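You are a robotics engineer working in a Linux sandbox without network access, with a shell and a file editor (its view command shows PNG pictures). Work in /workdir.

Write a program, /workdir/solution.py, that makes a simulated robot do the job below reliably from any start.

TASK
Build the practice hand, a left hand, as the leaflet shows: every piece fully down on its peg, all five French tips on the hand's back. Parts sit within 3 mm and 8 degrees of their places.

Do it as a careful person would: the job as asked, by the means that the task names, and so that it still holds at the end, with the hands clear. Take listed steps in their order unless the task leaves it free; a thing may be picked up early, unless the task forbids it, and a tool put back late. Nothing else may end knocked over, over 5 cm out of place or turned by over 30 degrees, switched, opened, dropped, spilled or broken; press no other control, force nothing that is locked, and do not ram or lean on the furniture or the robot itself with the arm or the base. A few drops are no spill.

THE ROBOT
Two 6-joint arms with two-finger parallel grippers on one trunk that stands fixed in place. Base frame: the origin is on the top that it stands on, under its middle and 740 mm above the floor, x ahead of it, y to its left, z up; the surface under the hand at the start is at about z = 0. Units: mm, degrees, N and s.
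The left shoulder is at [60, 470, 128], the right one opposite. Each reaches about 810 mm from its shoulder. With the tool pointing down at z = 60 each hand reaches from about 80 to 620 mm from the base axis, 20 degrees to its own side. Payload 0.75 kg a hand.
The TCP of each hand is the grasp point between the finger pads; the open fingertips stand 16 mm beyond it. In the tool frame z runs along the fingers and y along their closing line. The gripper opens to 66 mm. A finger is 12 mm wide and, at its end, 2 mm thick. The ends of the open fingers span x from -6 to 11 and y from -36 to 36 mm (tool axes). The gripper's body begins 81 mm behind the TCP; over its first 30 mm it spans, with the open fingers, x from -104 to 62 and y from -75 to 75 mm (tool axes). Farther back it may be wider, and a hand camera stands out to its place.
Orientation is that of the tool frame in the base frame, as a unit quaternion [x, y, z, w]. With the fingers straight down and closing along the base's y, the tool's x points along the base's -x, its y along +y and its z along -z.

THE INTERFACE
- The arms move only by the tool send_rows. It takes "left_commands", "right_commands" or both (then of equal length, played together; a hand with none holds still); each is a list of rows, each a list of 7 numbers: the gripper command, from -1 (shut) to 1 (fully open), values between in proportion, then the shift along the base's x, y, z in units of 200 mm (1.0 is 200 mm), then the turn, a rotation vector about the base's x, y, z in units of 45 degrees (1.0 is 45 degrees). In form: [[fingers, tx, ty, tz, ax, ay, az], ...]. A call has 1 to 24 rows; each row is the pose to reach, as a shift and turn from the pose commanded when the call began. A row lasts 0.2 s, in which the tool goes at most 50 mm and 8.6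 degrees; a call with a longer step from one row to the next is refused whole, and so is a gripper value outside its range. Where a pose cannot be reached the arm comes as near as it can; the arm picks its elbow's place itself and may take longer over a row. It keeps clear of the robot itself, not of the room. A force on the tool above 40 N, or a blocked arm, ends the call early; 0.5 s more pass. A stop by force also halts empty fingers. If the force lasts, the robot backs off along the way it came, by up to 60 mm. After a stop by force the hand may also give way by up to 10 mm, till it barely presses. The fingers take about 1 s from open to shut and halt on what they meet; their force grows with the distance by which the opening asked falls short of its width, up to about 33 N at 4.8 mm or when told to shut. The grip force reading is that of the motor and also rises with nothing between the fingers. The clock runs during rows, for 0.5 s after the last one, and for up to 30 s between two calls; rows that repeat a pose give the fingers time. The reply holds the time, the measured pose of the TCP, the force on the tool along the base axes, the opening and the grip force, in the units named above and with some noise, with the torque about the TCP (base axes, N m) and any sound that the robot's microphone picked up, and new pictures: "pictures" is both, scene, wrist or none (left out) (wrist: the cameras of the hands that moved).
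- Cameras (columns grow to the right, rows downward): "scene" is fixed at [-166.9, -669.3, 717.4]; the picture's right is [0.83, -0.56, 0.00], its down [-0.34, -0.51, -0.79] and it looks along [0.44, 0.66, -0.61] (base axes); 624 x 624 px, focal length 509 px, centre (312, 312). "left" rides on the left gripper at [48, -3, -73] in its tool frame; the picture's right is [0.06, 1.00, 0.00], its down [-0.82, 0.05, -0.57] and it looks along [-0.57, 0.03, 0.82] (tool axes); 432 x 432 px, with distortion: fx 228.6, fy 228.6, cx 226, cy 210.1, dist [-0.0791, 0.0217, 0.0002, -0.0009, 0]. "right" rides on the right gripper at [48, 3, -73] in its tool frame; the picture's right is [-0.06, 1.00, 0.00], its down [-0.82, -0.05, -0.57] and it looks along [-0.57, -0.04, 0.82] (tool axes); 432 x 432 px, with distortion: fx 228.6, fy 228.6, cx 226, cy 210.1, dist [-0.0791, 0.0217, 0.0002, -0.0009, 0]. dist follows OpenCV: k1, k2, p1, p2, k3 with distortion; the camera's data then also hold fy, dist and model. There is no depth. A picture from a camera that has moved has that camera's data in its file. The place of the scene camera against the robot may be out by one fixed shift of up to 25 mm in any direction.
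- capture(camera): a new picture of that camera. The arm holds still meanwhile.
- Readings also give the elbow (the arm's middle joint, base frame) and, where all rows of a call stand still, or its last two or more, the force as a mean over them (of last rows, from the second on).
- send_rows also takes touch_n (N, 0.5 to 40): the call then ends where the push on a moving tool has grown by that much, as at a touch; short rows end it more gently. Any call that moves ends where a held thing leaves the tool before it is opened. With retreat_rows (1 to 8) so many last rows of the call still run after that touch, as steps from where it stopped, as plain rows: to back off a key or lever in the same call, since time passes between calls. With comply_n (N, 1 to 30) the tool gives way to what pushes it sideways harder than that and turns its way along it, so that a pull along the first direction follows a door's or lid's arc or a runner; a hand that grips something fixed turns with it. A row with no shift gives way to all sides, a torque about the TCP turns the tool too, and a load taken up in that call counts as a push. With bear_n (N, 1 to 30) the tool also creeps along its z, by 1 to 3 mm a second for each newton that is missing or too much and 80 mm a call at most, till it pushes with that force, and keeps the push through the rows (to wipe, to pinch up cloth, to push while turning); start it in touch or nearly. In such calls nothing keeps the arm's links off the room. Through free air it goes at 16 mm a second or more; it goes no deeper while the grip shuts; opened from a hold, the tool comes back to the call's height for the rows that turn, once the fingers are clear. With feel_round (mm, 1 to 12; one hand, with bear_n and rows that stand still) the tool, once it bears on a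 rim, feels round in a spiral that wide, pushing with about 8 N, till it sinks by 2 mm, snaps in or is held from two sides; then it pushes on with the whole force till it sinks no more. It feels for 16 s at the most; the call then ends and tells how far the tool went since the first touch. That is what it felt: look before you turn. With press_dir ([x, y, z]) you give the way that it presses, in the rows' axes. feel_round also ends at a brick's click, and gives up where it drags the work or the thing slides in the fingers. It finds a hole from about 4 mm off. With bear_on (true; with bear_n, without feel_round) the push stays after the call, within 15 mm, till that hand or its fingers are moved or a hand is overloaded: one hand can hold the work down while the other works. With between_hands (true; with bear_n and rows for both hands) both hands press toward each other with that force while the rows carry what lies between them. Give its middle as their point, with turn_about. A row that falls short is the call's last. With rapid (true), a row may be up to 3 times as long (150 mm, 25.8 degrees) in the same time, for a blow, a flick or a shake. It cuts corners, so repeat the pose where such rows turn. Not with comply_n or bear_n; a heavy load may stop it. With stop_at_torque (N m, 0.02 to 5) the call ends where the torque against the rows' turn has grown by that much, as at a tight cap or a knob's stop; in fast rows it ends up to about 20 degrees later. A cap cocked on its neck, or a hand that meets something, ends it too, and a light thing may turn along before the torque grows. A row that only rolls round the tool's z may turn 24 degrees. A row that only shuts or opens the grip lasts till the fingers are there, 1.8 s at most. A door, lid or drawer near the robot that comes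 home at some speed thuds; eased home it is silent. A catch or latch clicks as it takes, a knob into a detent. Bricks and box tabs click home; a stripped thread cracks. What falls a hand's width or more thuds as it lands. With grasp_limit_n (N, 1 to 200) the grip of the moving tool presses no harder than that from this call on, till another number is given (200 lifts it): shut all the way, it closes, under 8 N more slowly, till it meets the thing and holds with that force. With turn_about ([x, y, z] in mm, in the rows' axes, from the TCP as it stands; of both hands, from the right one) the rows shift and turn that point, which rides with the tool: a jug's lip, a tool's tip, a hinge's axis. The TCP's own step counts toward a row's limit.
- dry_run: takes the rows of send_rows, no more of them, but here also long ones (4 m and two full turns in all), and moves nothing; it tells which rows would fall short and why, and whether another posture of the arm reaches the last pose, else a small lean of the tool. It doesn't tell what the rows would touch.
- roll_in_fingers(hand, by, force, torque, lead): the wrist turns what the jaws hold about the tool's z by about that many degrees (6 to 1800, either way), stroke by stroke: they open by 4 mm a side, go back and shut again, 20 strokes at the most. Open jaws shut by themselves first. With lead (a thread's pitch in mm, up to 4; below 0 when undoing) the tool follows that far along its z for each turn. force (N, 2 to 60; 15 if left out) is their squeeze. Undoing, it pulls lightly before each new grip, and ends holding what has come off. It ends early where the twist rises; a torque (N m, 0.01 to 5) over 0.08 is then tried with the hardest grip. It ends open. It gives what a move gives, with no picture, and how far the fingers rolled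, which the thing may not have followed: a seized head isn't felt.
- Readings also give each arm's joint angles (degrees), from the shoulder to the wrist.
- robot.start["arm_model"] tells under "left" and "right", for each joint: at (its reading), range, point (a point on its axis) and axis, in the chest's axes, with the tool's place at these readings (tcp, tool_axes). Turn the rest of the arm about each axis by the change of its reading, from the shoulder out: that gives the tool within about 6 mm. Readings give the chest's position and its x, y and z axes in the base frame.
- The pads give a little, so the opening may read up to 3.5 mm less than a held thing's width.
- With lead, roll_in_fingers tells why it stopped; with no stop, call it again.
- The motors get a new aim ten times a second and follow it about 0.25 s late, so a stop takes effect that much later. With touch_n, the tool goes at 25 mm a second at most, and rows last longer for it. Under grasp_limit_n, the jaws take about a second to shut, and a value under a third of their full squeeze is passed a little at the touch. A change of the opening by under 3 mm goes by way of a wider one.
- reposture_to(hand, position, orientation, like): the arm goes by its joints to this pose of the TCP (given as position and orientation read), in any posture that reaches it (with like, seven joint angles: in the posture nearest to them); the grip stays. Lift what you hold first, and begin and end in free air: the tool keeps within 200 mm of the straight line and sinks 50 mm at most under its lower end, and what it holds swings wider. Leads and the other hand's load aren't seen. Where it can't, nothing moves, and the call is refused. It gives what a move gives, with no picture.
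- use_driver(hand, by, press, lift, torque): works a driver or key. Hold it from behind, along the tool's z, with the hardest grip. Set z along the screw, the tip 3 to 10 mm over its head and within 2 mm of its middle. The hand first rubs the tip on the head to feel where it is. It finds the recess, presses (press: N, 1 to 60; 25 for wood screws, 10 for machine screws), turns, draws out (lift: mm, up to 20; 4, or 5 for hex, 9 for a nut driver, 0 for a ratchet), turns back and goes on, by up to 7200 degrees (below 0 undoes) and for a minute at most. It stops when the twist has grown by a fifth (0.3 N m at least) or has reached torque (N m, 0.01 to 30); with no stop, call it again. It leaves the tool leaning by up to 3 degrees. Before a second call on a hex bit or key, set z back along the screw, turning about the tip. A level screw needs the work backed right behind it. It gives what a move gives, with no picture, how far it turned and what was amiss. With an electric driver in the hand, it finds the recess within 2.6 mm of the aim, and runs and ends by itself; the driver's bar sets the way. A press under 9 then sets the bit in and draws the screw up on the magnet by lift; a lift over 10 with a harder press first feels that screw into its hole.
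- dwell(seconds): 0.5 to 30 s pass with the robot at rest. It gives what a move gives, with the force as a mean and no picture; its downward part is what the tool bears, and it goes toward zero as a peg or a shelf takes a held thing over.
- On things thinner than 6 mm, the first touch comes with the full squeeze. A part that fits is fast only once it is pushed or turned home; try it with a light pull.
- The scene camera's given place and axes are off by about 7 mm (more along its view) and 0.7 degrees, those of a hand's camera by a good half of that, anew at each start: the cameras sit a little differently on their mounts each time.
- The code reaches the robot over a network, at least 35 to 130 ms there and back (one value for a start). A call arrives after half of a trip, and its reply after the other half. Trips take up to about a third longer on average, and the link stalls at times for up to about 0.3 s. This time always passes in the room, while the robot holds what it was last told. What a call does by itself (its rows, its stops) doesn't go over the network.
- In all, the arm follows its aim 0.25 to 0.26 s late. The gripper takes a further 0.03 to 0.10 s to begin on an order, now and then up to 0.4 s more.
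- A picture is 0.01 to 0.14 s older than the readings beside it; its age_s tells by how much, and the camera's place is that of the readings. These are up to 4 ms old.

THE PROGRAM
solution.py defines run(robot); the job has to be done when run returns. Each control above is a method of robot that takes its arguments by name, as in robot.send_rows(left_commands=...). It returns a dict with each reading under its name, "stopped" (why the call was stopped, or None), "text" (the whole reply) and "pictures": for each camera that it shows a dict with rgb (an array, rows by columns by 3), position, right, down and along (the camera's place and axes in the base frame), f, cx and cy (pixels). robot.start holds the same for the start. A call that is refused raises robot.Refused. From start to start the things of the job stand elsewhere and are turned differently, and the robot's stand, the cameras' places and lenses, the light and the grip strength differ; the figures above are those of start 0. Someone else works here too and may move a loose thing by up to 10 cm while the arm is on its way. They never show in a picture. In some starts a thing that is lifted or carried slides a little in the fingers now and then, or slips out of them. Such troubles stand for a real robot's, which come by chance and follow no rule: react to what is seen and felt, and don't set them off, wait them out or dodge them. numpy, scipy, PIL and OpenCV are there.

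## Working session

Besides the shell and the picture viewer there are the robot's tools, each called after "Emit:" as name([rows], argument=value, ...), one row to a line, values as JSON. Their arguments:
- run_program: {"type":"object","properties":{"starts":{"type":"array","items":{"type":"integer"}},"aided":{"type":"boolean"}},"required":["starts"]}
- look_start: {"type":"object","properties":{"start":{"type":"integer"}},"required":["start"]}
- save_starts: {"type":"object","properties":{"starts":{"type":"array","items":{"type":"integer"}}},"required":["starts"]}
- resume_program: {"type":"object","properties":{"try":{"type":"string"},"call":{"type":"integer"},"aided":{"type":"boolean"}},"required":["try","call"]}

Start 0 reads:
clock: 0.0
left_position: [284.8, 306.8, 334.6]
left_orientation: [0.002, 1.0, 0.004, -0.007]
left_wrist_force: [-0.8, 0.8, 0.9]
left_wrist_torque: [-0.03, -0.01, -0.04]
left_gripper_width: 65.9
left_gripper_force: 0.1
left_joint angles: [35.9, -11.4, 0.0, 81.9, 0.1, 110.6, 35.7]
left_elbow: [58.9, 471.2, 434.0]
right_position: [394.8, -470.0, 202.3]
right_orientation: [-0.003, 1.0, -0.001, -0.009]
right_wrist_force: [1.1, -0.1, 0.0]
right_wrist_torque: [0.03, 0.02, 0.02]
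right_gripper_width: 65.9
right_gripper_force: 0.0
right_joint angles: [0.0, -3.7, 0.0, 99.3, -0.1, 85.5, -0.3]
right_elbow: [99.9, -470.1, 431.0]
chest position: [-0.0, 0.1, 128.0]
chest axes: [[1.0, 0.0, 0.0], [0.0, 1.0, 0.0], [0.0, 0.0, 1.0]]
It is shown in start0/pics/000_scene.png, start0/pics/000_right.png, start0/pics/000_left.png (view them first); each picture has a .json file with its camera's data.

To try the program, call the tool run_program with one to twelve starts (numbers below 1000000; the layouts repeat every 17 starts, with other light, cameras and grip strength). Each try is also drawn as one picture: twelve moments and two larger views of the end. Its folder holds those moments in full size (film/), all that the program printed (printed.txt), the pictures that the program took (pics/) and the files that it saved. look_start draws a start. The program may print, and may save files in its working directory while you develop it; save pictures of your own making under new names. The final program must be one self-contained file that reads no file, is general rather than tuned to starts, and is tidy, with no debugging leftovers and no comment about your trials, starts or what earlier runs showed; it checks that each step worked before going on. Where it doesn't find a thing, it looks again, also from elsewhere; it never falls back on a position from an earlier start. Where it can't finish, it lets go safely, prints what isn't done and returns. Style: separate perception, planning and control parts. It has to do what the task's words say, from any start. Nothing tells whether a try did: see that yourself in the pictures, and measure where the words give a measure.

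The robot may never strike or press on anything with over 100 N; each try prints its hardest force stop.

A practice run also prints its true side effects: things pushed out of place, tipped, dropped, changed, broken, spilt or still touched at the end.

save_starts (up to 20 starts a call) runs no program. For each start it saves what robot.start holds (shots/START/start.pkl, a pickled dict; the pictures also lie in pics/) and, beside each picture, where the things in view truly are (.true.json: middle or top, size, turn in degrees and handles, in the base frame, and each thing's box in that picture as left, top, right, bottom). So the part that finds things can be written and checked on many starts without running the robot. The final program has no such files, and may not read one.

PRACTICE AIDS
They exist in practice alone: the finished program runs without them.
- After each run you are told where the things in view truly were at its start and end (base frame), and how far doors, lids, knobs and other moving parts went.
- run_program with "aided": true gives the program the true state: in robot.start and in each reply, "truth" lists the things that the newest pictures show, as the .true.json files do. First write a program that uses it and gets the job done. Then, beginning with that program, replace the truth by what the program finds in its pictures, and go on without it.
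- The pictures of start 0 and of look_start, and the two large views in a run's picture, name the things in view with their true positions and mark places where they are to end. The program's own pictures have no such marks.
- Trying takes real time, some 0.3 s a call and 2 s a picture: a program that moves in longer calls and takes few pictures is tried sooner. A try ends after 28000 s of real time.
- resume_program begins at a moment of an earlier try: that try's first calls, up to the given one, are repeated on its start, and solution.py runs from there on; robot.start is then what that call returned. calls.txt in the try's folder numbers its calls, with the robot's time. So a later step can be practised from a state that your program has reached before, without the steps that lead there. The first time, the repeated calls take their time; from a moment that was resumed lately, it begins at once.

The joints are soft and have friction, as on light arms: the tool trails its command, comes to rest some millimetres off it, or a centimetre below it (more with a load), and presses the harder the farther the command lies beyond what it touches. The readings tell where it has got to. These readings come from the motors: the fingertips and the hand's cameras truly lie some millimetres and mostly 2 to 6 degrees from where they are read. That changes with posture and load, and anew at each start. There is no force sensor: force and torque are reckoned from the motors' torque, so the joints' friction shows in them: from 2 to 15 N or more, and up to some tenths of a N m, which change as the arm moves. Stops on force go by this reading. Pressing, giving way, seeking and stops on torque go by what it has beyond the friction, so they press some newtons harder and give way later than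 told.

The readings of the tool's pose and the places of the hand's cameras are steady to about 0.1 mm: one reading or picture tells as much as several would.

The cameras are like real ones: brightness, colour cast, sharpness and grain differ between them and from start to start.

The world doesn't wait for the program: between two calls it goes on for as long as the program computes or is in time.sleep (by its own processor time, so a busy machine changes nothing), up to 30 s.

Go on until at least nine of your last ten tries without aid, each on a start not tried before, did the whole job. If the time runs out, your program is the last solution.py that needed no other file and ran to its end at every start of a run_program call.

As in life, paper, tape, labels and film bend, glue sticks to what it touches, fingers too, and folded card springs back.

```bash
cd /workdir; ls -laR . | head -50; cat start0/pics/*.json; nproc; free -g
```

```text
.:
total 16
drwxr-xr-x  4 agent agent 4096 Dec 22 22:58 .
drwxr-xr-x 22 root  root  4096 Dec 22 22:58 ..
drwxr-xr-x  2 agent agent 4096 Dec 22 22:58 pics
drwxr-xr-x  3 agent agent 4096 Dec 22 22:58 start0

./pics:
total 8
drwxr-xr-x 2 agent agent 4096 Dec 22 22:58 .
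drwxr-xr-x 4 agent agent 4096 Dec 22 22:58 ..

./start0:
total 12
drwxr-xr-x 3 agent agent 4096 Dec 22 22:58 .
drwxr-xr-x 4 agent agent 4096 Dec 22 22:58 ..
drwxr-xr-x 2 agent agent 4096 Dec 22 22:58 pics

./start0/pics:
total 1076
drwxr-xr-x 2 agent agent   4096 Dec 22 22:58 .
drwxr-xr-x 3 agent agent   4096 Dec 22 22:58 ..
-rw-r--r-- 1 agent agent    273 Jan  1  1970 000_left.json
-rw-r--r-- 1 agent agent 243218 Jan  1  1970 000_left.png
-rw-r--r-- 1 agent agent    274 Jan  1  1970 000_right.json
-rw-r--r-- 1 agent agent 266236 Jan  1  1970 000_right.png
-rw-r--r-- 1 agent agent    195 Jan  1  1970 000_scene.json
-rw-r--r-- 1 agent agent 568257 Jan  1  1970 000_scene.png
{"position": [239.0, 303.0, 407.5], "right": [-0.056, 0.9984, 0.0116], "down": [0.8253, 0.0397, 0.5633], "along": [0.5619, 0.0411, -0.8262], "f": 228.6, "cx": 226.0, "cy": 210.1, "fy": 228.6, "dist": [-0.0791, 0.0217, 0.0002, -0.0009, 0], "model": "radial", "age_s": 0.026}{"position": [348.1, -467.9, 276.4], "right": [0.0541, 0.9986, -0.0016], "down": [0.8273, -0.044, 0.56], "along": [0.5591, -0.0316, -0.8285], "f": 228.6, "cx": 226.0, "cy": 210.1, "fy": 228.6, "dist": [-0.0791, 0.0217, 0.0002, -0.0009, 0], "model": "radial", "age_s": 0.038}{"position": [-166.9, -669.3, 717.4], "right": [0.8307, -0.5567, 0.0], "down": [-0.34, -0.5073, -0.7919], "along": [0.4409, 0.6578, -0.6106], "f": 508.6, "cx": 312.0, "cy": 312.0, "age_s": 0.029}2
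               total        used        free      shared  buff/cache   available
Mem:               3           0           3           0           0           3
Swap:              0           0           0
```

View /workdir/start0/pics/000_scene.png

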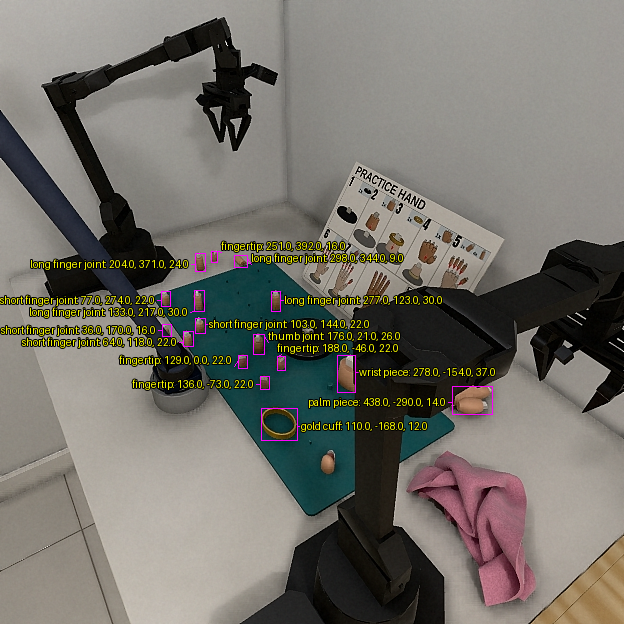

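View /workdir/start0/pics/000_right.png

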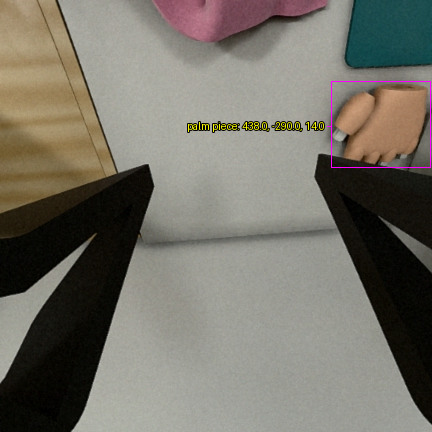

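View /workdir/start0/pics/000_left.png

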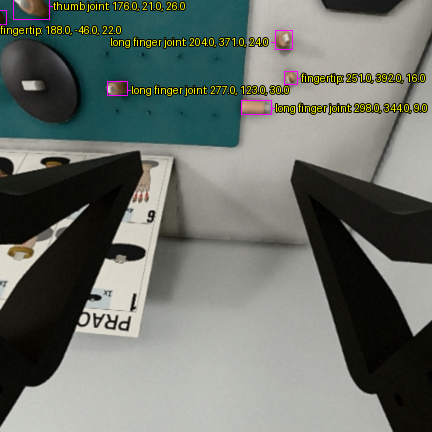

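Emit:
save_starts(starts=[0,1,2,3,4,5,6,7,8,9,10,11,12,13,14,15,16])

```text
shots/0: start.pkl, pics/000_scene.true.json, pics/000_right.true.json, pics/000_left.true.json
shots/1: start.pkl, pics/000_scene.true.json, pics/000_right.true.json, pics/000_left.true.json
shots/2: start.pkl, pics/000_scene.true.json, pics/000_right.true.json, pics/000_left.true.json
shots/3: start.pkl, pics/000_scene.true.json, pics/000_right.true.json, pics/000_left.true.json
shots/4: start.pkl, pics/000_scene.true.json, pics/000_right.true.json, pics/000_left.true.json
shots/5: start.pkl, pics/000_scene.true.json, pics/000_right.true.json, pics/000_left.true.json
shots/6: start.pkl, pics/000_scene.true.json, pics/000_right.true.json, pics/000_left.true.json
shots/7: start.pkl, pics/000_scene.true.json, pics/000_right.true.json, pics/000_left.true.json
shots/8: start.pkl, pics/000_scene.true.json, pics/000_right.true.json, pics/000_left.true.json
shots/9: start.pkl, pics/000_scene.true.json, pics/000_right.true.json, pics/000_left.true.json
shots/10: start.pkl, pics/000_scene.true.json, pics/000_right.true.json, pics/000_left.true.json
shots/11: start.pkl, pics/000_scene.true.json, pics/000_right.true.json, pics/000_left.true.json
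shots/12: start.pkl, pics/000_scene.true.json, pics/000_right.true.json, pics/000_left.true.json
shots/13: start.pkl, pics/000_scene.true.json, pics/000_right.true.json, pics/000_left.true.json
shots/14: start.pkl, pics/000_scene.true.json, pics/000_right.true.json, pics/000_left.true.json
shots/15: start.pkl, pics/000_scene.true.json, pics/000_right.true.json, pics/000_left.true.json
shots/16: start.pkl, pics/000_scene.true.json, pics/000_right.true.json, pics/000_left.true.json
```

Emit:
look_start(start=1)

```text
clock: 0.0
left_position: [425.9, 346.2, 219.1]
left_orientation: [0.002, 1.0, 0.004, -0.01]
left_wrist_force: [-0.3, -0.7, -0.6]
left_wrist_torque: [-0.03, 0.03, -0.02]
left_gripper_width: 65.9
left_gripper_force: 0.0
left_joint angles: [18.8, 6.0, 0.0, 84.3, -0.1, 90.9, 18.5]
left_elbow: [145.9, 440.9, 419.9]
right_position: [347.8, -46.9, 217.6]
right_orientation: [-0.005, 1.0, -0.01, -0.007]
right_wrist_force: [-0.2, -0.5, 0.2]
right_wrist_torque: [0.03, -0.03, 0.02]
right_gripper_width: 65.9
right_gripper_force: 0.0
right_joint angles: [55.7, 37.4, 0.0, 35.8, 0.1, 108.2, 55.2]
right_elbow: [189.0, -279.8, 330.0]
chest position: [0.1, 0.1, 127.9]
chest axes: [[1.0, 0.0, 0.0], [0.0, 1.0, 0.0], [0.0, 0.0, 1.0]]
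pictures: runs/002_start1/pics/000_scene.png, runs/002_start1/pics/000_right.png, runs/002_start1/pics/000_left.png
```

```bash
cd /workdir; ls -R shots/0 runs; for f in shots/0/pics/*.true.json; do echo $f; cat $f; echo; done; python3 -c "
import pickle
d=pickle.load(open('shots/0/start.pkl','rb'))
for k,v in d.items():
    if k=='pictures':
        for c,p in v.items(): print(c,{a:(b if a!='rgb' else b.shape) for a,b in p.items()})
    else: print(k,v)
"; python3 -V; pip list 2>/dev/null
```

```text
runs:
002_start1

runs/002_start1:
pics

runs/002_start1/pics:
000_left.json
000_left.png
000_right.json
000_right.png
000_scene.json
000_scene.png

shots/0:
pics
start.pkl

shots/0/pics:
000_left.json
000_left.png
000_left.true.json
000_right.json
000_right.png
000_right.true.json
000_scene.json
000_scene.png
000_scene.true.json
shots/0/pics/000_left.true.json
{"time_s": 0.0, "things": [{"name": "wrist piece", "centre": [278.0, -154.0, 37.0], "size": [56.0, 42.0, 62.0], "yaw": 104.0, "tilt": 0, "foot_top_z": [6.0, 68.0]}, {"name": "gold cuff", "centre": [110.0, -168.0, 12.0], "size": [69.0, 54.0, 12.0], "yaw": 102.0, "tilt": 0, "foot_top_z": [6.0, 18.0]}, {"name": "palm piece", "centre": [438.0, -290.0, 14.0], "size": [108.0, 35.0, 99.0], "yaw": -91.0, "tilt": 95, "foot_top_z": [-8.0, 36.0]}, {"name": "long finger joint", "centre": [133.0, 217.0, 30.0], "size": [19.0, 18.0, 47.0], "yaw": -114.0, "tilt": 0, "foot_top_z": [6.0, 53.0]}, {"name": "short finger joint", "centre": [103.0, 144.0, 22.0], "size": [18.0, 17.0, 32.0], "yaw": -138.0, "tilt": 0, "foot_top_z": [6.0, 38.0]}, {"name": "fingertip", "centre": [129.0, 0.0, 22.0], "size": [17.0, 16.0, 31.0], "yaw": -22.0, "tilt": 0, "foot_top_z": [6.0, 37.0]}, {"name": "long finger joint", "centre": [277.0, 123.0, 30.0], "size":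 [19.0, 18.0, 47.0], "yaw": 0.0, "tilt": 0, "foot_top_z": [6.0, 53.0], "box": [107, 81, 127, 95]}, {"name": "short finger joint", "centre": [77.0, 274.0, 22.0], "size": [18.0, 17.0, 32.0], "yaw": -171.0, "tilt": 0, "foot_top_z": [6.0, 38.0]}, {"name": "fingertip", "centre": [136.0, -73.0, 22.0], "size": [17.0, 16.0, 31.0], "yaw": -47.0, "tilt": 0, "foot_top_z": [6.0, 37.0]}, {"name": "long finger joint", "centre": [204.0, 371.0, 24.0], "size": [19.0, 18.0, 47.0], "yaw": -155.0, "tilt": 0, "foot_top_z": [0.0, 47.0], "box": [275, 30, 292, 49]}, {"name": "short finger joint", "centre": [64.0, 118.0, 22.0], "size": [18.0, 17.0, 32.0], "yaw": 24.0, "tilt": 0, "foot_top_z": [6.0, 38.0]}, {"name": "fingertip", "centre": [251.0, 392.0, 16.0], "size": [17.0, 16.0, 31.0], "yaw": 44.0, "tilt": 0, "foot_top_z": [0.0, 31.0], "box": [284, 71, 297, 84]}, {"name": "long finger joint", "centre": [298.0, 344.0, 9.0], "size": [19.0, 18.0, 47.0], "yaw": -1.0, "tilt": 91, "foot_top_z": [-4.0, 23.0], "box": [241, 100, 271, 114]}, {"name": "short finger joint", "centre": [36.0, 170.0, 16.0], "size": [18.0, 17.0, 32.0], "yaw": -162.0, "tilt": 0, "foot_top_z": [0.0, 32.0]}, {"name": "fingertip", "centre": [188.0, -46.0, 22.0], "size": [17.0, 16.0, 31.0], "yaw": 23.0, "tilt": 0, "foot_top_z": [6.0, 37.0], "box": [-1, 10, 6, 24]}, {"name": "thumb joint", "centre": [176.0, 21.0, 26.0], "size": [23.0, 21.0, 40.0], "yaw": -127.0, "tilt": 0, "foot_top_z": [6.0, 46.0], "box": [13, -9, 49, 19]}]}
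shots/0/pics/000_right.true.json
{"time_s": 0.0, "things": [{"name": "wrist piece", "centre": [278.0, -154.0, 37.0], "size": [56.0, 42.0, 62.0], "yaw": 104.0, "tilt": 0, "foot_top_z": [6.0, 68.0]}, {"name": "gold cuff", "centre": [110.0, -168.0, 12.0], "size": [69.0, 54.0, 12.0], "yaw": 102.0, "tilt": 0, "foot_top_z": [6.0, 18.0]}, {"name": "palm piece", "centre": [438.0, -290.0, 14.0], "size": [108.0, 35.0, 99.0], "yaw": -91.0, "tilt": 95, "foot_top_z": [-8.0, 36.0], "box": [331, 81, 430, 167]}, {"name": "long finger joint", "centre": [133.0, 217.0, 30.0], "size": [19.0, 18.0, 47.0], "yaw": -114.0, "tilt": 0, "foot_top_z": [6.0, 53.0]}, {"name": "short finger joint", "centre": [103.0, 144.0, 22.0], "size": [18.0, 17.0, 32.0], "yaw": -138.0, "tilt": 0, "foot_top_z": [6.0, 38.0]}, {"name": "fingertip", "centre": [129.0, 0.0, 22.0], "size": [17.0, 16.0, 31.0], "yaw": -22.0, "tilt": 0, "foot_top_z": [6.0, 37.0]}, {"name": "long finger joint", "centre": [277.0, 123.0, 30.0], "size": [19.0, 18.0, 47.0], "yaw": 0.0, "tilt": 0, "foot_top_z": [6.0, 53.0]}, {"name": "short finger joint", "centre": [77.0, 274.0, 22.0], "size": [18.0, 17.0, 32.0], "yaw": -171.0, "tilt": 0, "foot_top_z": [6.0, 38.0]}, {"name": "fingertip", "centre": [136.0, -73.0, 22.0], "size": [17.0, 16.0, 31.0], "yaw": -47.0, "tilt": 0, "foot_top_z": [6.0, 37.0]}, {"name": "long finger joint", "centre": [204.0, 371.0, 24.0], "size": [19.0, 18.0, 47.0], "yaw": -155.0, "tilt": 0, "foot_top_z": [0.0, 47.0]}, {"name": "short finger joint", "centre": [64.0, 118.0, 22.0], "size": [18.0, 17.0, 32.0], "yaw": 24.0, "tilt": 0, "foot_top_z": [6.0, 38.0]}, {"name": "fingertip", "centre": [251.0, 392.0, 16.0], "size": [17.0, 16.0, 31.0], "yaw": 44.0, "tilt": 0, "foot_top_z": [0.0, 31.0]}, {"name": "long finger joint", "centre":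 [298.0, 344.0, 9.0], "size": [19.0, 18.0, 47.0], "yaw": -1.0, "tilt": 91, "foot_top_z": [-4.0, 23.0]}, {"name": "short finger joint", "centre": [36.0, 170.0, 16.0], "size": [18.0, 17.0, 32.0], "yaw": -162.0, "tilt": 0, "foot_top_z": [0.0, 32.0]}, {"name": "fingertip", "centre": [188.0, -46.0, 22.0], "size": [17.0, 16.0, 31.0], "yaw": 23.0, "tilt": 0, "foot_top_z": [6.0, 37.0]}, {"name": "thumb joint", "centre": [176.0, 21.0, 26.0], "size": [23.0, 21.0, 40.0], "yaw": -127.0, "tilt": 0, "foot_top_z": [6.0, 46.0]}]}
shots/0/pics/000_scene.true.json
{"time_s": 0.0, "things": [{"name": "wrist piece", "centre": [278.0, -154.0, 37.0], "size": [56.0, 42.0, 62.0], "yaw": 104.0, "tilt": 0, "foot_top_z": [6.0, 68.0], "box": [337, 355, 355, 392]}, {"name": "gold cuff", "centre": [110.0, -168.0, 12.0], "size": [69.0, 54.0, 12.0], "yaw": 102.0, "tilt": 0, "foot_top_z": [6.0, 18.0], "box": [261, 408, 297, 440]}, {"name": "palm piece", "centre": [438.0, -290.0, 14.0], "size": [108.0, 35.0, 99.0], "yaw": -91.0, "tilt": 95, "foot_top_z": [-8.0, 36.0], "box": [452, 386, 492, 414]}, {"name": "long finger joint", "centre": [133.0, 217.0, 30.0], "size": [19.0, 18.0, 47.0], "yaw": -114.0, "tilt": 0, "foot_top_z": [6.0, 53.0], "box": [194, 290, 204, 311]}, {"name": "short finger joint", "centre": [103.0, 144.0, 22.0], "size": [18.0, 17.0, 32.0], "yaw": -138.0, "tilt": 0, "foot_top_z": [6.0, 38.0], "box": [195, 318, 205, 333]}, {"name": "fingertip", "centre": [129.0, 0.0, 22.0], "size": [17.0, 16.0, 31.0], "yaw": -22.0, "tilt": 0, "foot_top_z": [6.0, 37.0], "box": [238, 355, 247, 368]}, {"name": "long finger joint", "centre": [277.0, 123.0, 30.0], "size": [19.0, 18.0, 47.0], "yaw": 0.0, "tilt": 0, "foot_top_z": [6.0, 53.0], "box": [271, 291, 280, 311]}, {"name": "short finger joint", "centre":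 [77.0, 274.0, 22.0], "size": [18.0, 17.0, 32.0], "yaw": -171.0, "tilt": 0, "foot_top_z": [6.0, 38.0], "box": [161, 291, 170, 306]}, {"name": "fingertip", "centre": [136.0, -73.0, 22.0], "size": [17.0, 16.0, 31.0], "yaw": -47.0, "tilt": 0, "foot_top_z": [6.0, 37.0], "box": [260, 376, 269, 389]}, {"name": "long finger joint", "centre": [204.0, 371.0, 24.0], "size": [19.0, 18.0, 47.0], "yaw": -155.0, "tilt": 0, "foot_top_z": [0.0, 47.0], "box": [195, 253, 205, 271]}, {"name": "short finger joint", "centre": [64.0, 118.0, 22.0], "size": [18.0, 17.0, 32.0], "yaw": 24.0, "tilt": 0, "foot_top_z": [6.0, 38.0], "box": [183, 331, 193, 346]}, {"name": "fingertip", "centre": [251.0, 392.0, 16.0], "size": [17.0, 16.0, 31.0], "yaw": 44.0, "tilt": 0, "foot_top_z": [0.0, 31.0], "box": [211, 251, 217, 262]}, {"name": "long finger joint", "centre": [298.0, 344.0, 9.0], "size": [19.0, 18.0, 47.0], "yaw": -1.0, "tilt": 91, "foot_top_z": [-4.0, 23.0], "box": [234, 255, 247, 267]}, {"name": "short finger joint", "centre": [36.0, 170.0, 16.0], "size": [18.0, 17.0, 32.0], "yaw": -162.0, "tilt": 0, "foot_top_z": [0.0, 32.0], "box": [162, 324, 171, 336]}, {"name": "fingertip", "centre": [188.0, -46.0, 22.0], "size": [17.0, 16.0, 31.0], "yaw": 23.0, "tilt": 0, "foot_top_z": [6.0, 37.0], "box": [277, 356, 285, 370]}, {"name": "thumb joint", "centre": [176.0, 21.0, 26.0], "size": [23.0, 21.0, 40.0], "yaw": -127.0, "tilt": 0, "foot_top_z": [6.0, 46.0], "box": [253, 334, 264, 354]}]}
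stopped None
text clock: 0.0
left_position: [284.8, 306.8, 334.6]
left_orientation: [0.002, 1.0, 0.004, -0.007]
left_wrist_force: [-0.8, 0.8, 0.9]
left_wrist_torque: [-0.03, -0.01, -0.04]
left_gripper_width: 65.9
left_gripper_force: 0.1
left_joint angles: [35.9, -11.4, 0.0, 81.9, 0.1, 110.6, 35.7]
left_elbow: [58.9, 471.2, 434.0]
right_position: [394.8, -470.0, 202.3]
right_orientation: [-0.003, 1.0, -0.001, -0.009]
right_wrist_force: [1.1, -0.1, 0.0]
right_wrist_torque: [0.03, 0.02, 0.02]
right_gripper_width: 65.9
right_gripper_force: 0.0
right_joint angles: [0.0, -3.7, 0.0, 99.3, -0.1, 85.5, -0.3]
right_elbow: [99.9, -470.1, 431.0]
chest position: [-0.0, 0.1, 128.0]
chest axes: [[1.0, 0.0, 0.0], [0.0, 1.0, 0.0], [0.0, 0.0, 1.0]]
clock 0.0
left_position [284.8, 306.8, 334.6]
left_orientation [0.002, 1.0, 0.004, -0.007]
left_wrist_force [-0.8, 0.8, 0.9]
left_wrist_torque [-0.03, -0.01, -0.04]
left_gripper_width 65.9
left_gripper_force 0.1
left_joint angles [35.9, -11.4, 0.0, 81.9, 0.1, 110.6, 35.7]
left_elbow [58.9, 471.2, 434.0]
right_position [394.8, -470.0, 202.3]
right_orientation [-0.003, 1.0, -0.001, -0.009]
right_wrist_force [1.1, -0.1, 0.0]
right_wrist_torque [0.03, 0.02, 0.02]
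right_gripper_width 65.9
right_gripper_force 0.0
right_joint angles [0.0, -3.7, 0.0, 99.3, -0.1, 85.5, -0.3]
right_elbow [99.9, -470.1, 431.0]
chest position [-0.0, 0.1, 128.0]
chest axes [[1.0, 0.0, 0.0], [0.0, 1.0, 0.0], [0.0, 0.0, 1.0]]
scene {'position': array([-166.9, -669.3,  717.4]), 'right': array([ 0.8307, -0.5567,  0.    ]), 'down': array([-0.34  , -0.5073, -0.7919]), 'along': array([ 0.4409,  0.6578, -0.6106]), 'f': 508.6, 'cx': 312.0, 'cy': 312.0, 'age_s': 0.029, 'rgb': (624, 624, 3)}
right {'position': array([ 348.1, -467.9,  276.4]), 'right': array([ 0.0541,  0.9986, -0.0016]), 'down': array([ 0.8273, -0.044 ,  0.56  ]), 'along': array([ 0.5591, -0.0316, -0.8285]), 'f': 228.6, 'cx': 226.0, 'cy': 210.1, 'fy': 228.6, 'dist': array([-0.0791,  0.0217,  0.0002, -0.0009,  0.    ]), 'model': 'radial', 'age_s': 0.038, 'rgb': (432, 432, 3)}
left {'position': array([239. , 303. , 407.5]), 'right': array([-0.056 ,  0.9984,  0.0116]), 'down': array([0.8253, 0.0397, 0.5633]), 'along': array([ 0.5619,  0.0411, -0.8262]), 'f': 228.6, 'cx': 226.0, 'cy': 210.1, 'fy': 228.6, 'dist': array([-0.0791,  0.0217,  0.0002, -0.0009,  0.    ]), 'model': 'radial', 'age_s': 0.026, 'rgb': (432, 432, 3)}
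arm_model {'left': {'at': [35.94, -11.45, 0.0, 81.88, 0.1, 110.59, 35.73], 'range': [[-175.0, 175.0], [-104.0, 70.0], [0.0, 0.0], [2.0, 178.0], [-175.0, 175.0], [-105.0, 126.0], [-175.0, 175.0]], 'point': [[60.0, 470.0, -48.0], [60.0, 470.0, 0.0], [60.0, 470.0, 0.0], [59.0, 470.7, 305.9], [211.6, 360.1, 372.9], [287.9, 304.8, 406.4], [286.3, 305.8, 301.7]], 'axis': [[0.0, 0.0, -1.0], [0.5869, 0.8096, 0.0], [0.0, 0.0, 0.0], [0.5869, 0.8096, 0.0], [-0.7629, 0.553, -0.335], [0.5874, 0.8093, -0.0016], [0.0153, -0.0092, 0.9998]], 'slides': [False, False, False, False, False, False, False], 'tcp': [284.9, 306.6, 206.7], 'tool_axes': [[-0.9999, 0.0033, 0.0146], [0.0035, 1.0, 0.0091], [-0.0146, 0.0091, -0.9999]]}, 'right': {'at': [0.05, -3.72, 0.0, 99.29, -0.13, 85.51, -0.34], 'range': [[-175.0, 175.0], [-104.0, 70.0], [0.0, 0.0], [2.0, 178.0], [-175.0, 175.0], [-105.0, 126.0], [-175.0, 175.0]], 'point': [[60.0, -470.0, -48.0], [60.0, -470.0, 0.0], [60.0, -470.0, 0.0], [100.0, -470.0, 303.3], [299.0, -469.8, 283.8], [398.5, -469.7, 274.1], [396.6, -470.0, 169.4]], 'axis': [[0.0, 0.0, 1.0], [-0.0008, 1.0, 0.0], [0.0, 0.0, 0.0], [-0.0008, 1.0, 0.0], [0.9953, 0.0008, -0.0971], [-0.001, 1.0, -0.0023], [-0.0189, -0.0023, -0.9998]], 'slides': [False, False, False, False, False, False, False], 'tcp': [394.9, -470.2, 74.4], 'tool_axes': [[-0.9998, -0.0062, 0.0181], [-0.0062, 1.0, -0.0022], [-0.0181, -0.0023, -0.9998]]}}
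Python 3.13.15
```

View /workdir/runs/002_start1/pics/000_scene.png

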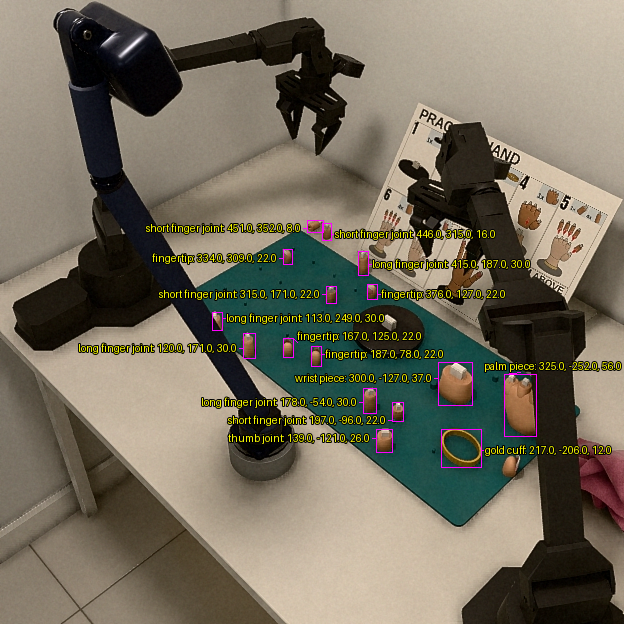

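```bash
cd /workdir; python3 -c "
import json
for s in range(17):
    print('== start',s)
    seen=[]
    for c in ['scene','left','right']:
        for t in json.load(open(f'shots/{s}/pics/000_{c}.true.json'))['things']:
            k=(t['name'],t['centre'])
            if k in seen: continue
            seen.append(k)
            print('  ',t['name'],t['centre'],t['size'],t['yaw'],t['tilt'],{a:b for a,b in t.items() if a not in ('name','centre','size','yaw','tilt','box','foot_top_z')} or '')
" | head -150
python3 -c "
import cv2,numpy as np
ims=[cv2.imread(f'shots/{s}/pics/000_scene.png') for s in range(17)]
for k in range(3):
    sub=ims[k*6:k*6+6]
    while len(sub)<6: sub.append(np.zeros_like(ims[0]))
    cv2.imwrite(f'pics/m{k}.png',np.vstack([np.hstack(sub[:3]),np.hstack(sub[3:])]))
import scipy; print(scipy.__version__, np.__version__, cv2.__version__)
"; python3 -c "import matplotlib; print(matplotlib.__version__)"; python3 -c "import torch"; python3 -c "import mujoco"; which gcc g++ cc
```

```text
== start 0
   wrist piece [278.0, -154.0, 37.0] [56.0, 42.0, 62.0] 104.0 0 
   gold cuff [110.0, -168.0, 12.0] [69.0, 54.0, 12.0] 102.0 0 
   palm piece [438.0, -290.0, 14.0] [108.0, 35.0, 99.0] -91.0 95 
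   long finger joint [133.0, 217.0, 30.0] [19.0, 18.0, 47.0] -114.0 0 
   short finger joint [103.0, 144.0, 22.0] [18.0, 17.0, 32.0] -138.0 0 
   fingertip [129.0, 0.0, 22.0] [17.0, 16.0, 31.0] -22.0 0 
   long finger joint [277.0, 123.0, 30.0] [19.0, 18.0, 47.0] 0.0 0 
   short finger joint [77.0, 274.0, 22.0] [18.0, 17.0, 32.0] -171.0 0 
   fingertip [136.0, -73.0, 22.0] [17.0, 16.0, 31.0] -47.0 0 
   long finger joint [204.0, 371.0, 24.0] [19.0, 18.0, 47.0] -155.0 0 
   short finger joint [64.0, 118.0, 22.0] [18.0, 17.0, 32.0] 24.0 0 
   fingertip [251.0, 392.0, 16.0] [17.0, 16.0, 31.0] 44.0 0 
   long finger joint [298.0, 344.0, 9.0] [19.0, 18.0, 47.0] -1.0 91 
   short finger joint [36.0, 170.0, 16.0] [18.0, 17.0, 32.0] -162.0 0 
   fingertip [188.0, -46.0, 22.0] [17.0, 16.0, 31.0] 23.0 0 
   thumb joint [176.0, 21.0, 26.0] [23.0, 21.0, 40.0] -127.0 0 
== start 1
   wrist piece [300.0, -127.0, 37.0] [56.0, 42.0, 62.0] -87.0 0 
   gold cuff [217.0, -206.0, 12.0] [69.0, 54.0, 12.0] -101.0 0 
   palm piece [325.0, -252.0, 56.0] [108.0, 35.0, 99.0] -90.0 0 
   long finger joint [415.0, 187.0, 30.0] [19.0, 18.0, 47.0] 5.0 0 
   short finger joint [315.0, 171.0, 22.0] [18.0, 17.0, 32.0] 175.0 0 
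   fingertip [167.0, 125.0, 22.0] [17.0, 16.0, 31.0] 135.0 0 
   long finger joint [120.0, 171.0, 30.0] [19.0, 18.0, 47.0] 70.0 0 
   short finger joint [446.0, 315.0, 16.0] [18.0, 17.0, 32.0] -177.0 0 
   fingertip [376.0, 127.0, 22.0] [17.0, 16.0, 31.0] -96.0 0 
   long finger joint [178.0, -54.0, 30.0] [19.0, 18.0, 47.0] 151.0 0 
   short finger joint [197.0, -96.0, 22.0] [18.0, 17.0, 32.0] -128.0 0 
   fingertip [187.0, 78.0, 22.0] [17.0, 16.0, 31.0] 114.0 0 
   long finger joint [113.0, 249.0, 30.0] [19.0, 18.0, 47.0] -131.0 0 
   short finger joint [451.0, 352.0, 8.0] [18.0, 17.0, 32.0] -91.0 92 
   fingertip [334.0, 309.0, 22.0] [17.0, 16.0, 31.0] -97.0 0 
   thumb joint [139.0, -121.0, 26.0] [23.0, 21.0, 40.0] -43.0 0 
== start 2
   wrist piece [335.0, -95.0, 37.0] [56.0, 42.0, 62.0] -90.0 0 
   palm piece [408.0, -188.0, 56.0] [108.0, 35.0, 99.0] -38.0 0 
   long finger joint [270.0, 407.0, 24.0] [19.0, 18.0, 47.0] 43.0 0 
   short finger joint [251.0, 43.0, 22.0] [18.0, 17.0, 32.0] -63.0 0 
   fingertip [463.0, 235.0, 22.0] [17.0, 16.0, 31.0] 82.0 0 
   long finger joint [444.0, 182.0, 30.0] [19.0, 18.0, 47.0] -159.0 0 
   short finger joint [406.0, 352.0, 22.0] [18.0, 17.0, 32.0] 158.0 0 
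   fingertip [177.0, 358.0, 22.0] [17.0, 16.0, 31.0] -83.0 0 
   long finger joint [199.0, 166.0, 30.0] [19.0, 18.0, 47.0] 163.0 0 
   short finger joint [454.0, 397.0, 16.0] [18.0, 17.0, 32.0] 83.0 0 
   fingertip [422.0, 139.0, 22.0] [17.0, 16.0, 31.0] -166.0 0 
   long finger joint [367.0, 305.0, 30.0] [19.0, 18.0, 47.0] 161.0 0 
   short finger joint [170.0, 229.0, 22.0] [18.0, 17.0, 32.0] 64.0 0 
   fingertip [405.0, -73.0, 22.0] [17.0, 16.0, 31.0] -180.0 0 
   thumb joint [174.0, -111.0, 26.0] [23.0, 21.0, 40.0] -175.0 0 
   thumb tip [200.0, -169.0, 24.0] [22.0, 20.0, 36.0] 111.0 0 
== start 3
   wrist piece [235.0, -145.0, 37.0] [56.0, 42.0, 62.0] -90.0 0 
   gold cuff [155.0, -314.0, 12.0] [69.0, 54.0, 12.0] -177.0 0 
   palm piece [294.0, -247.0, 56.0] [108.0, 35.0, 99.0] 57.0 0 
   long finger joint [115.0, 189.0, 30.0] [19.0, 18.0, 47.0] -40.0 0 
   short finger joint [174.0, 74.0, 22.0] [18.0, 17.0, 32.0] 142.0 0 
   fingertip [242.0, 412.0, 16.0] [17.0, 16.0, 31.0] 17.0 0 
   long finger joint [364.0, 84.0, 30.0] [19.0, 18.0, 47.0] 14.0 0 
   short finger joint [87.0, -72.0, 22.0] [18.0, 17.0, 32.0] -75.0 0 
   fingertip [34.0, 181.0, 8.0] [17.0, 16.0, 31.0] -95.0 89 
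   long finger joint [194.0, 208.0, 30.0] [19.0, 18.0, 47.0] -107.0 0 
   short finger joint [31.0, 255.0, 8.0] [18.0, 17.0, 32.0] 99.0 92 
   fingertip [247.0, 336.0, 8.0] [17.0, 16.0, 31.0] -176.0 89 
   long finger joint [278.0, 231.0, 30.0] [19.0, 18.0, 47.0] -90.0 0 
   short finger joint [171.0, -225.0, 22.0] [18.0, 17.0, 32.0] -137.0 0 
   fingertip [95.0, 14.0, 22.0] [17.0, 16.0, 31.0] 36.0 0 
   thumb joint [197.0, 134.0, 26.0] [23.0, 21.0, 40.0] -49.0 0 
== start 4
   wrist piece [262.0, -62.0, 37.0] [56.0, 42.0, 62.0] 35.0 0 
   gold cuff [163.0, -215.0, 12.0] [69.0, 54.0, 12.0] -173.0 0 
   palm piece [326.0, -195.0, 56.0] [108.0, 35.0, 99.0] 98.0 0 
   long finger joint [209.0, 355.0, 24.0] [19.0, 18.0, 47.0] -85.0 0 
   short finger joint [208.0, 285.0, 22.0] [18.0, 17.0, 32.0] -110.0 0 
   fingertip [382.0, 104.0, 22.0] [17.0, 16.0, 31.0] 49.0 0 
   long finger joint [465.0, -119.0, 30.0] [19.0, 18.0, 47.0] 41.0 0 
   short finger joint [403.0, 270.0, 22.0] [18.0, 17.0, 32.0] 172.0 0 
   fingertip [279.0, 304.0, 22.0] [17.0, 16.0, 31.0] 151.0 0 
   long finger joint [189.0, -81.0, 30.0] [19.0, 18.0, 47.0] 30.0 0 
   short finger joint [204.0, 63.0, 22.0] [18.0, 17.0, 32.0] 161.0 0 
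   fingertip [276.0, -144.0, 22.0] [17.0, 16.0, 31.0] 27.0 0 
   long finger joint [365.0, 277.0, 30.0] [19.0, 18.0, 47.0] 0.0 0 
   short finger joint [400.0, 381.0, 16.0] [18.0, 17.0, 32.0] 160.0 0 
   fingertip [452.0, 215.0, 22.0] [17.0, 16.0, 31.0] -68.0 0 
   thumb joint [280.0, 57.0, 26.0] [23.0, 21.0, 40.0] 74.0 0 
== start 5
   wrist piece [280.0, -128.0, 37.0] [56.0, 42.0, 62.0] -121.0 0 
   gold cuff [58.0, -240.0, 12.0] [69.0, 54.0, 12.0] 159.0 10 
   palm piece [351.0, -292.0, 56.0] [108.0, 35.0, 99.0] 136.0 0 
   long finger joint [270.0, 124.0, 30.0] [19.0, 18.0, 47.0] -39.0 0 
   short finger joint [177.0, -51.0, 22.0] [18.0, 17.0, 32.0] -26.0 0 
   fingertip [102.0, 24.0, 22.0] [17.0, 16.0, 31.0] 29.0 0 
   long finger joint [172.0, 261.0, 30.0] [19.0, 18.0, 47.0] -26.0 0 
   short finger joint [182.0, 76.0, 22.0] [18.0, 17.0, 32.0] 106.0 0 
   fingertip [82.0, -16.0, 22.0] [17.0, 16.0, 31.0] 53.0 0 
   long finger joint [208.0, 344.0, 9.0] [19.0, 18.0, 47.0] -176.0 91 
   short finger joint [349.0, 354.0, 16.0] [18.0, 17.0, 32.0] 80.0 0 
   fingertip [101.0, 152.0, 22.0] [17.0, 16.0, 31.0] 29.0 0 
   long finger joint [104.0, 211.0, 30.0] [19.0, 18.0, 47.0] 141.0 0 
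   short finger joint [181.0, -159.0, 22.0] [18.0, 17.0, 32.0] -142.0 0 
   fingertip [180.0, -100.0, 22.0] [17.0, 16.0, 31.0] 69.0 0 
   thumb joint [193.0, 134.0, 26.0] [23.0, 21.0, 40.0] 70.0 0 
== start 6
   wrist piece [285.0, -145.0, 37.0] [56.0, 42.0, 62.0] -90.0 0 
   gold cuff [236.0, -240.0, 12.0] [69.0, 54.0, 12.0] 89.0 0 
   palm piece [366.0, -270.0, 56.0] [108.0, 35.0, 99.0] -66.0 0 
   long finger joint [243.0, 154.0, 30.0] [19.0, 18.0, 47.0] -71.0 0 
   short finger joint [208.0, 57.0, 22.0] [18.0, 17.0, 32.0] 110.0 0 
   fingertip [317.0, 214.0, 22.0] [17.0, 16.0, 31.0] 162.0 0 
   long finger joint [410.0, 299.0, 30.0] [19.0, 18.0, 47.0] -154.0 0 
   short finger joint [410.0, 121.0, 22.0] [18.0, 17.0, 32.0] -159.0 0 
   fingertip [323.0, 352.0, 16.0] [17.0, 16.0, 31.0] -59.0 0 
   long finger joint [416.0, 50.0, 30.0] [19.0, 18.0, 47.0] -96.0 0 
   short finger joint [221.0, -88.0, 22.0] [18.0, 17.0, 32.0] 124.0 0 
   fingertip [377.0, 171.0, 22.0] [17.0, 16.0, 31.0] -4.0 0 
   long finger joint [218.0, 356.0, 24.0] [19.0, 18.0, 47.0] 94.0 0 
   short finger joint [201.0, -4.0, 22.0] [18.0, 17.0, 32.0] 12.0 0 
   fingertip [136.0, -35.0, 22.0] [17.0, 16.0, 31.0] 103.0 0 
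   thumb joint [402.0, -150.0, 26.0] [23.0, 21.0, 40.0] -30.0 0 
== start 7
   wrist piece [300.0, -135.0, 37.0] [56.0, 42.0, 62.0] -133.0 0 
   gold cuff [181.0, -314.0, 12.0] [69.0, 54.0, 12.0] 169.0 0 
   palm piece [329.0, -276.0, 56.0] [108.0, 35.0, 99.0] -15.0 0 
   long finger joint [163.0, 19.0, 30.0] [19.0, 18.0, 47.0] 77.0 0 
   short finger joint [277.0, 143.0, 22.0] [18.0, 17.0, 32.0] -57.0 0 
   fingertip [136.0, 186.0, 22.0] [17.0, 16.0, 31.0] -72.0 0 
   long finger joint [250.0, 238.0, 30.0] [19.0, 18.0, 47.0] -35.0 0 
   short finger joint [142.0, 349.0, 8.0] [18.0, 17.0, 32.0] 8.0 92 
   fingertip [102.0, 248.0, 22.0] [17.0, 16.0, 31.0] -109.0 0 
   long finger joint [461.0, 329.0, 24.0] [19.0, 18.0, 47.0] 89.0 0 
   short finger joint [261.0, 394.0, 16.0] [18.0, 17.0, 32.0] 124.0 0 
   fingertip [87.0, -47.0, 22.0] [17.0, 16.0, 31.0] -9.0 0 
   long finger joint [230.0, -187.0, 30.0] [19.0, 18.0, 47.0] -162.0 0 
   fingertip [20.0, 201.0, 7.0] [17.0, 16.0, 31.0] 124.0 99 
   thumb joint [186.0, 117.0, 26.0] [23.0, 21.0, 40.0] 157.0 0 
   thumb tip [173.0, -161.0, 24.0] [22.0, 20.0, 36.0] 49.0 0 
== start 8
   wrist piece [267.0, -31.0, 37.0] [56.0, 42.0, 62.0] -67.0 0 
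   gold cuff [377.0, -112.0, 12.0] [69.0, 54.0, 12.0] -47.0 0 
   palm piece [409.0, -187.0, 56.0] [108.0, 35.0, 99.0] 180.0 0 
   long finger joint [381.0, 246.0, 30.0] [19.0, 18.0, 47.0] 32.0 0 
   short finger joint [176.0, 367.0, 22.0] [18.0, 17.0, 32.0] 179.0 0 
   fingertip [320.0, 282.0, 22.0] [17.0, 16.0, 31.0] -62.0 0 
   long finger joint [400.0, 360.0, 30.0] [19.0, 18.0, 47.0] -100.0 0 
   short finger joint [191.0, 246.0, 22.0] [18.0, 17.0, 32.0] -141.0 0 
   fingertip [468.0, 360.0, 22.0] [17.0, 16.0, 31.0] 19.0 0 
   long finger joint [84.0, 323.0, 24.0] [19.0, 18.0, 47.0] 116.0 0 
   short finger joint [205.0, -53.0, 22.0] [18.0, 17.0, 32.0] 35.0 0 
   fingertip [496.0, 304.0, 8.0] [17.0, 16.0, 31.0] 78.0 89 
   long finger joint [309.0, 153.0, 30.0] [19.0, 18.0, 47.0] -117.0 0 
1.16.1 2.3.5 4.12.0Exception ignored on flushing sys.stdout:
BrokenPipeError: [Errno 32] Broken pipe
Traceback (most recent call last):
  File "<string>", line 1, in <module>
    import matplotlib; print(matplotlib.__version__)
    ^^^^^^^^^^^^^^^^^
ModuleNotFoundError: No module named 'matplotlib'
Traceback (most recent call last):
  File "<string>", line 1, in <module>
    import torch
ModuleNotFoundError: No module named 'torch'
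which: no gcc in (/usr/local/sbin:/usr/local/bin:/usr/sbin:/usr/bin:/sbin:/bin)
which: no g++ in (/usr/local/sbin:/usr/local/bin:/usr/sbin:/usr/bin:/sbin:/bin)
which: no cc in (/usr/local/sbin:/usr/local/bin:/usr/sbin:/usr/bin:/sbin:/bin)
```

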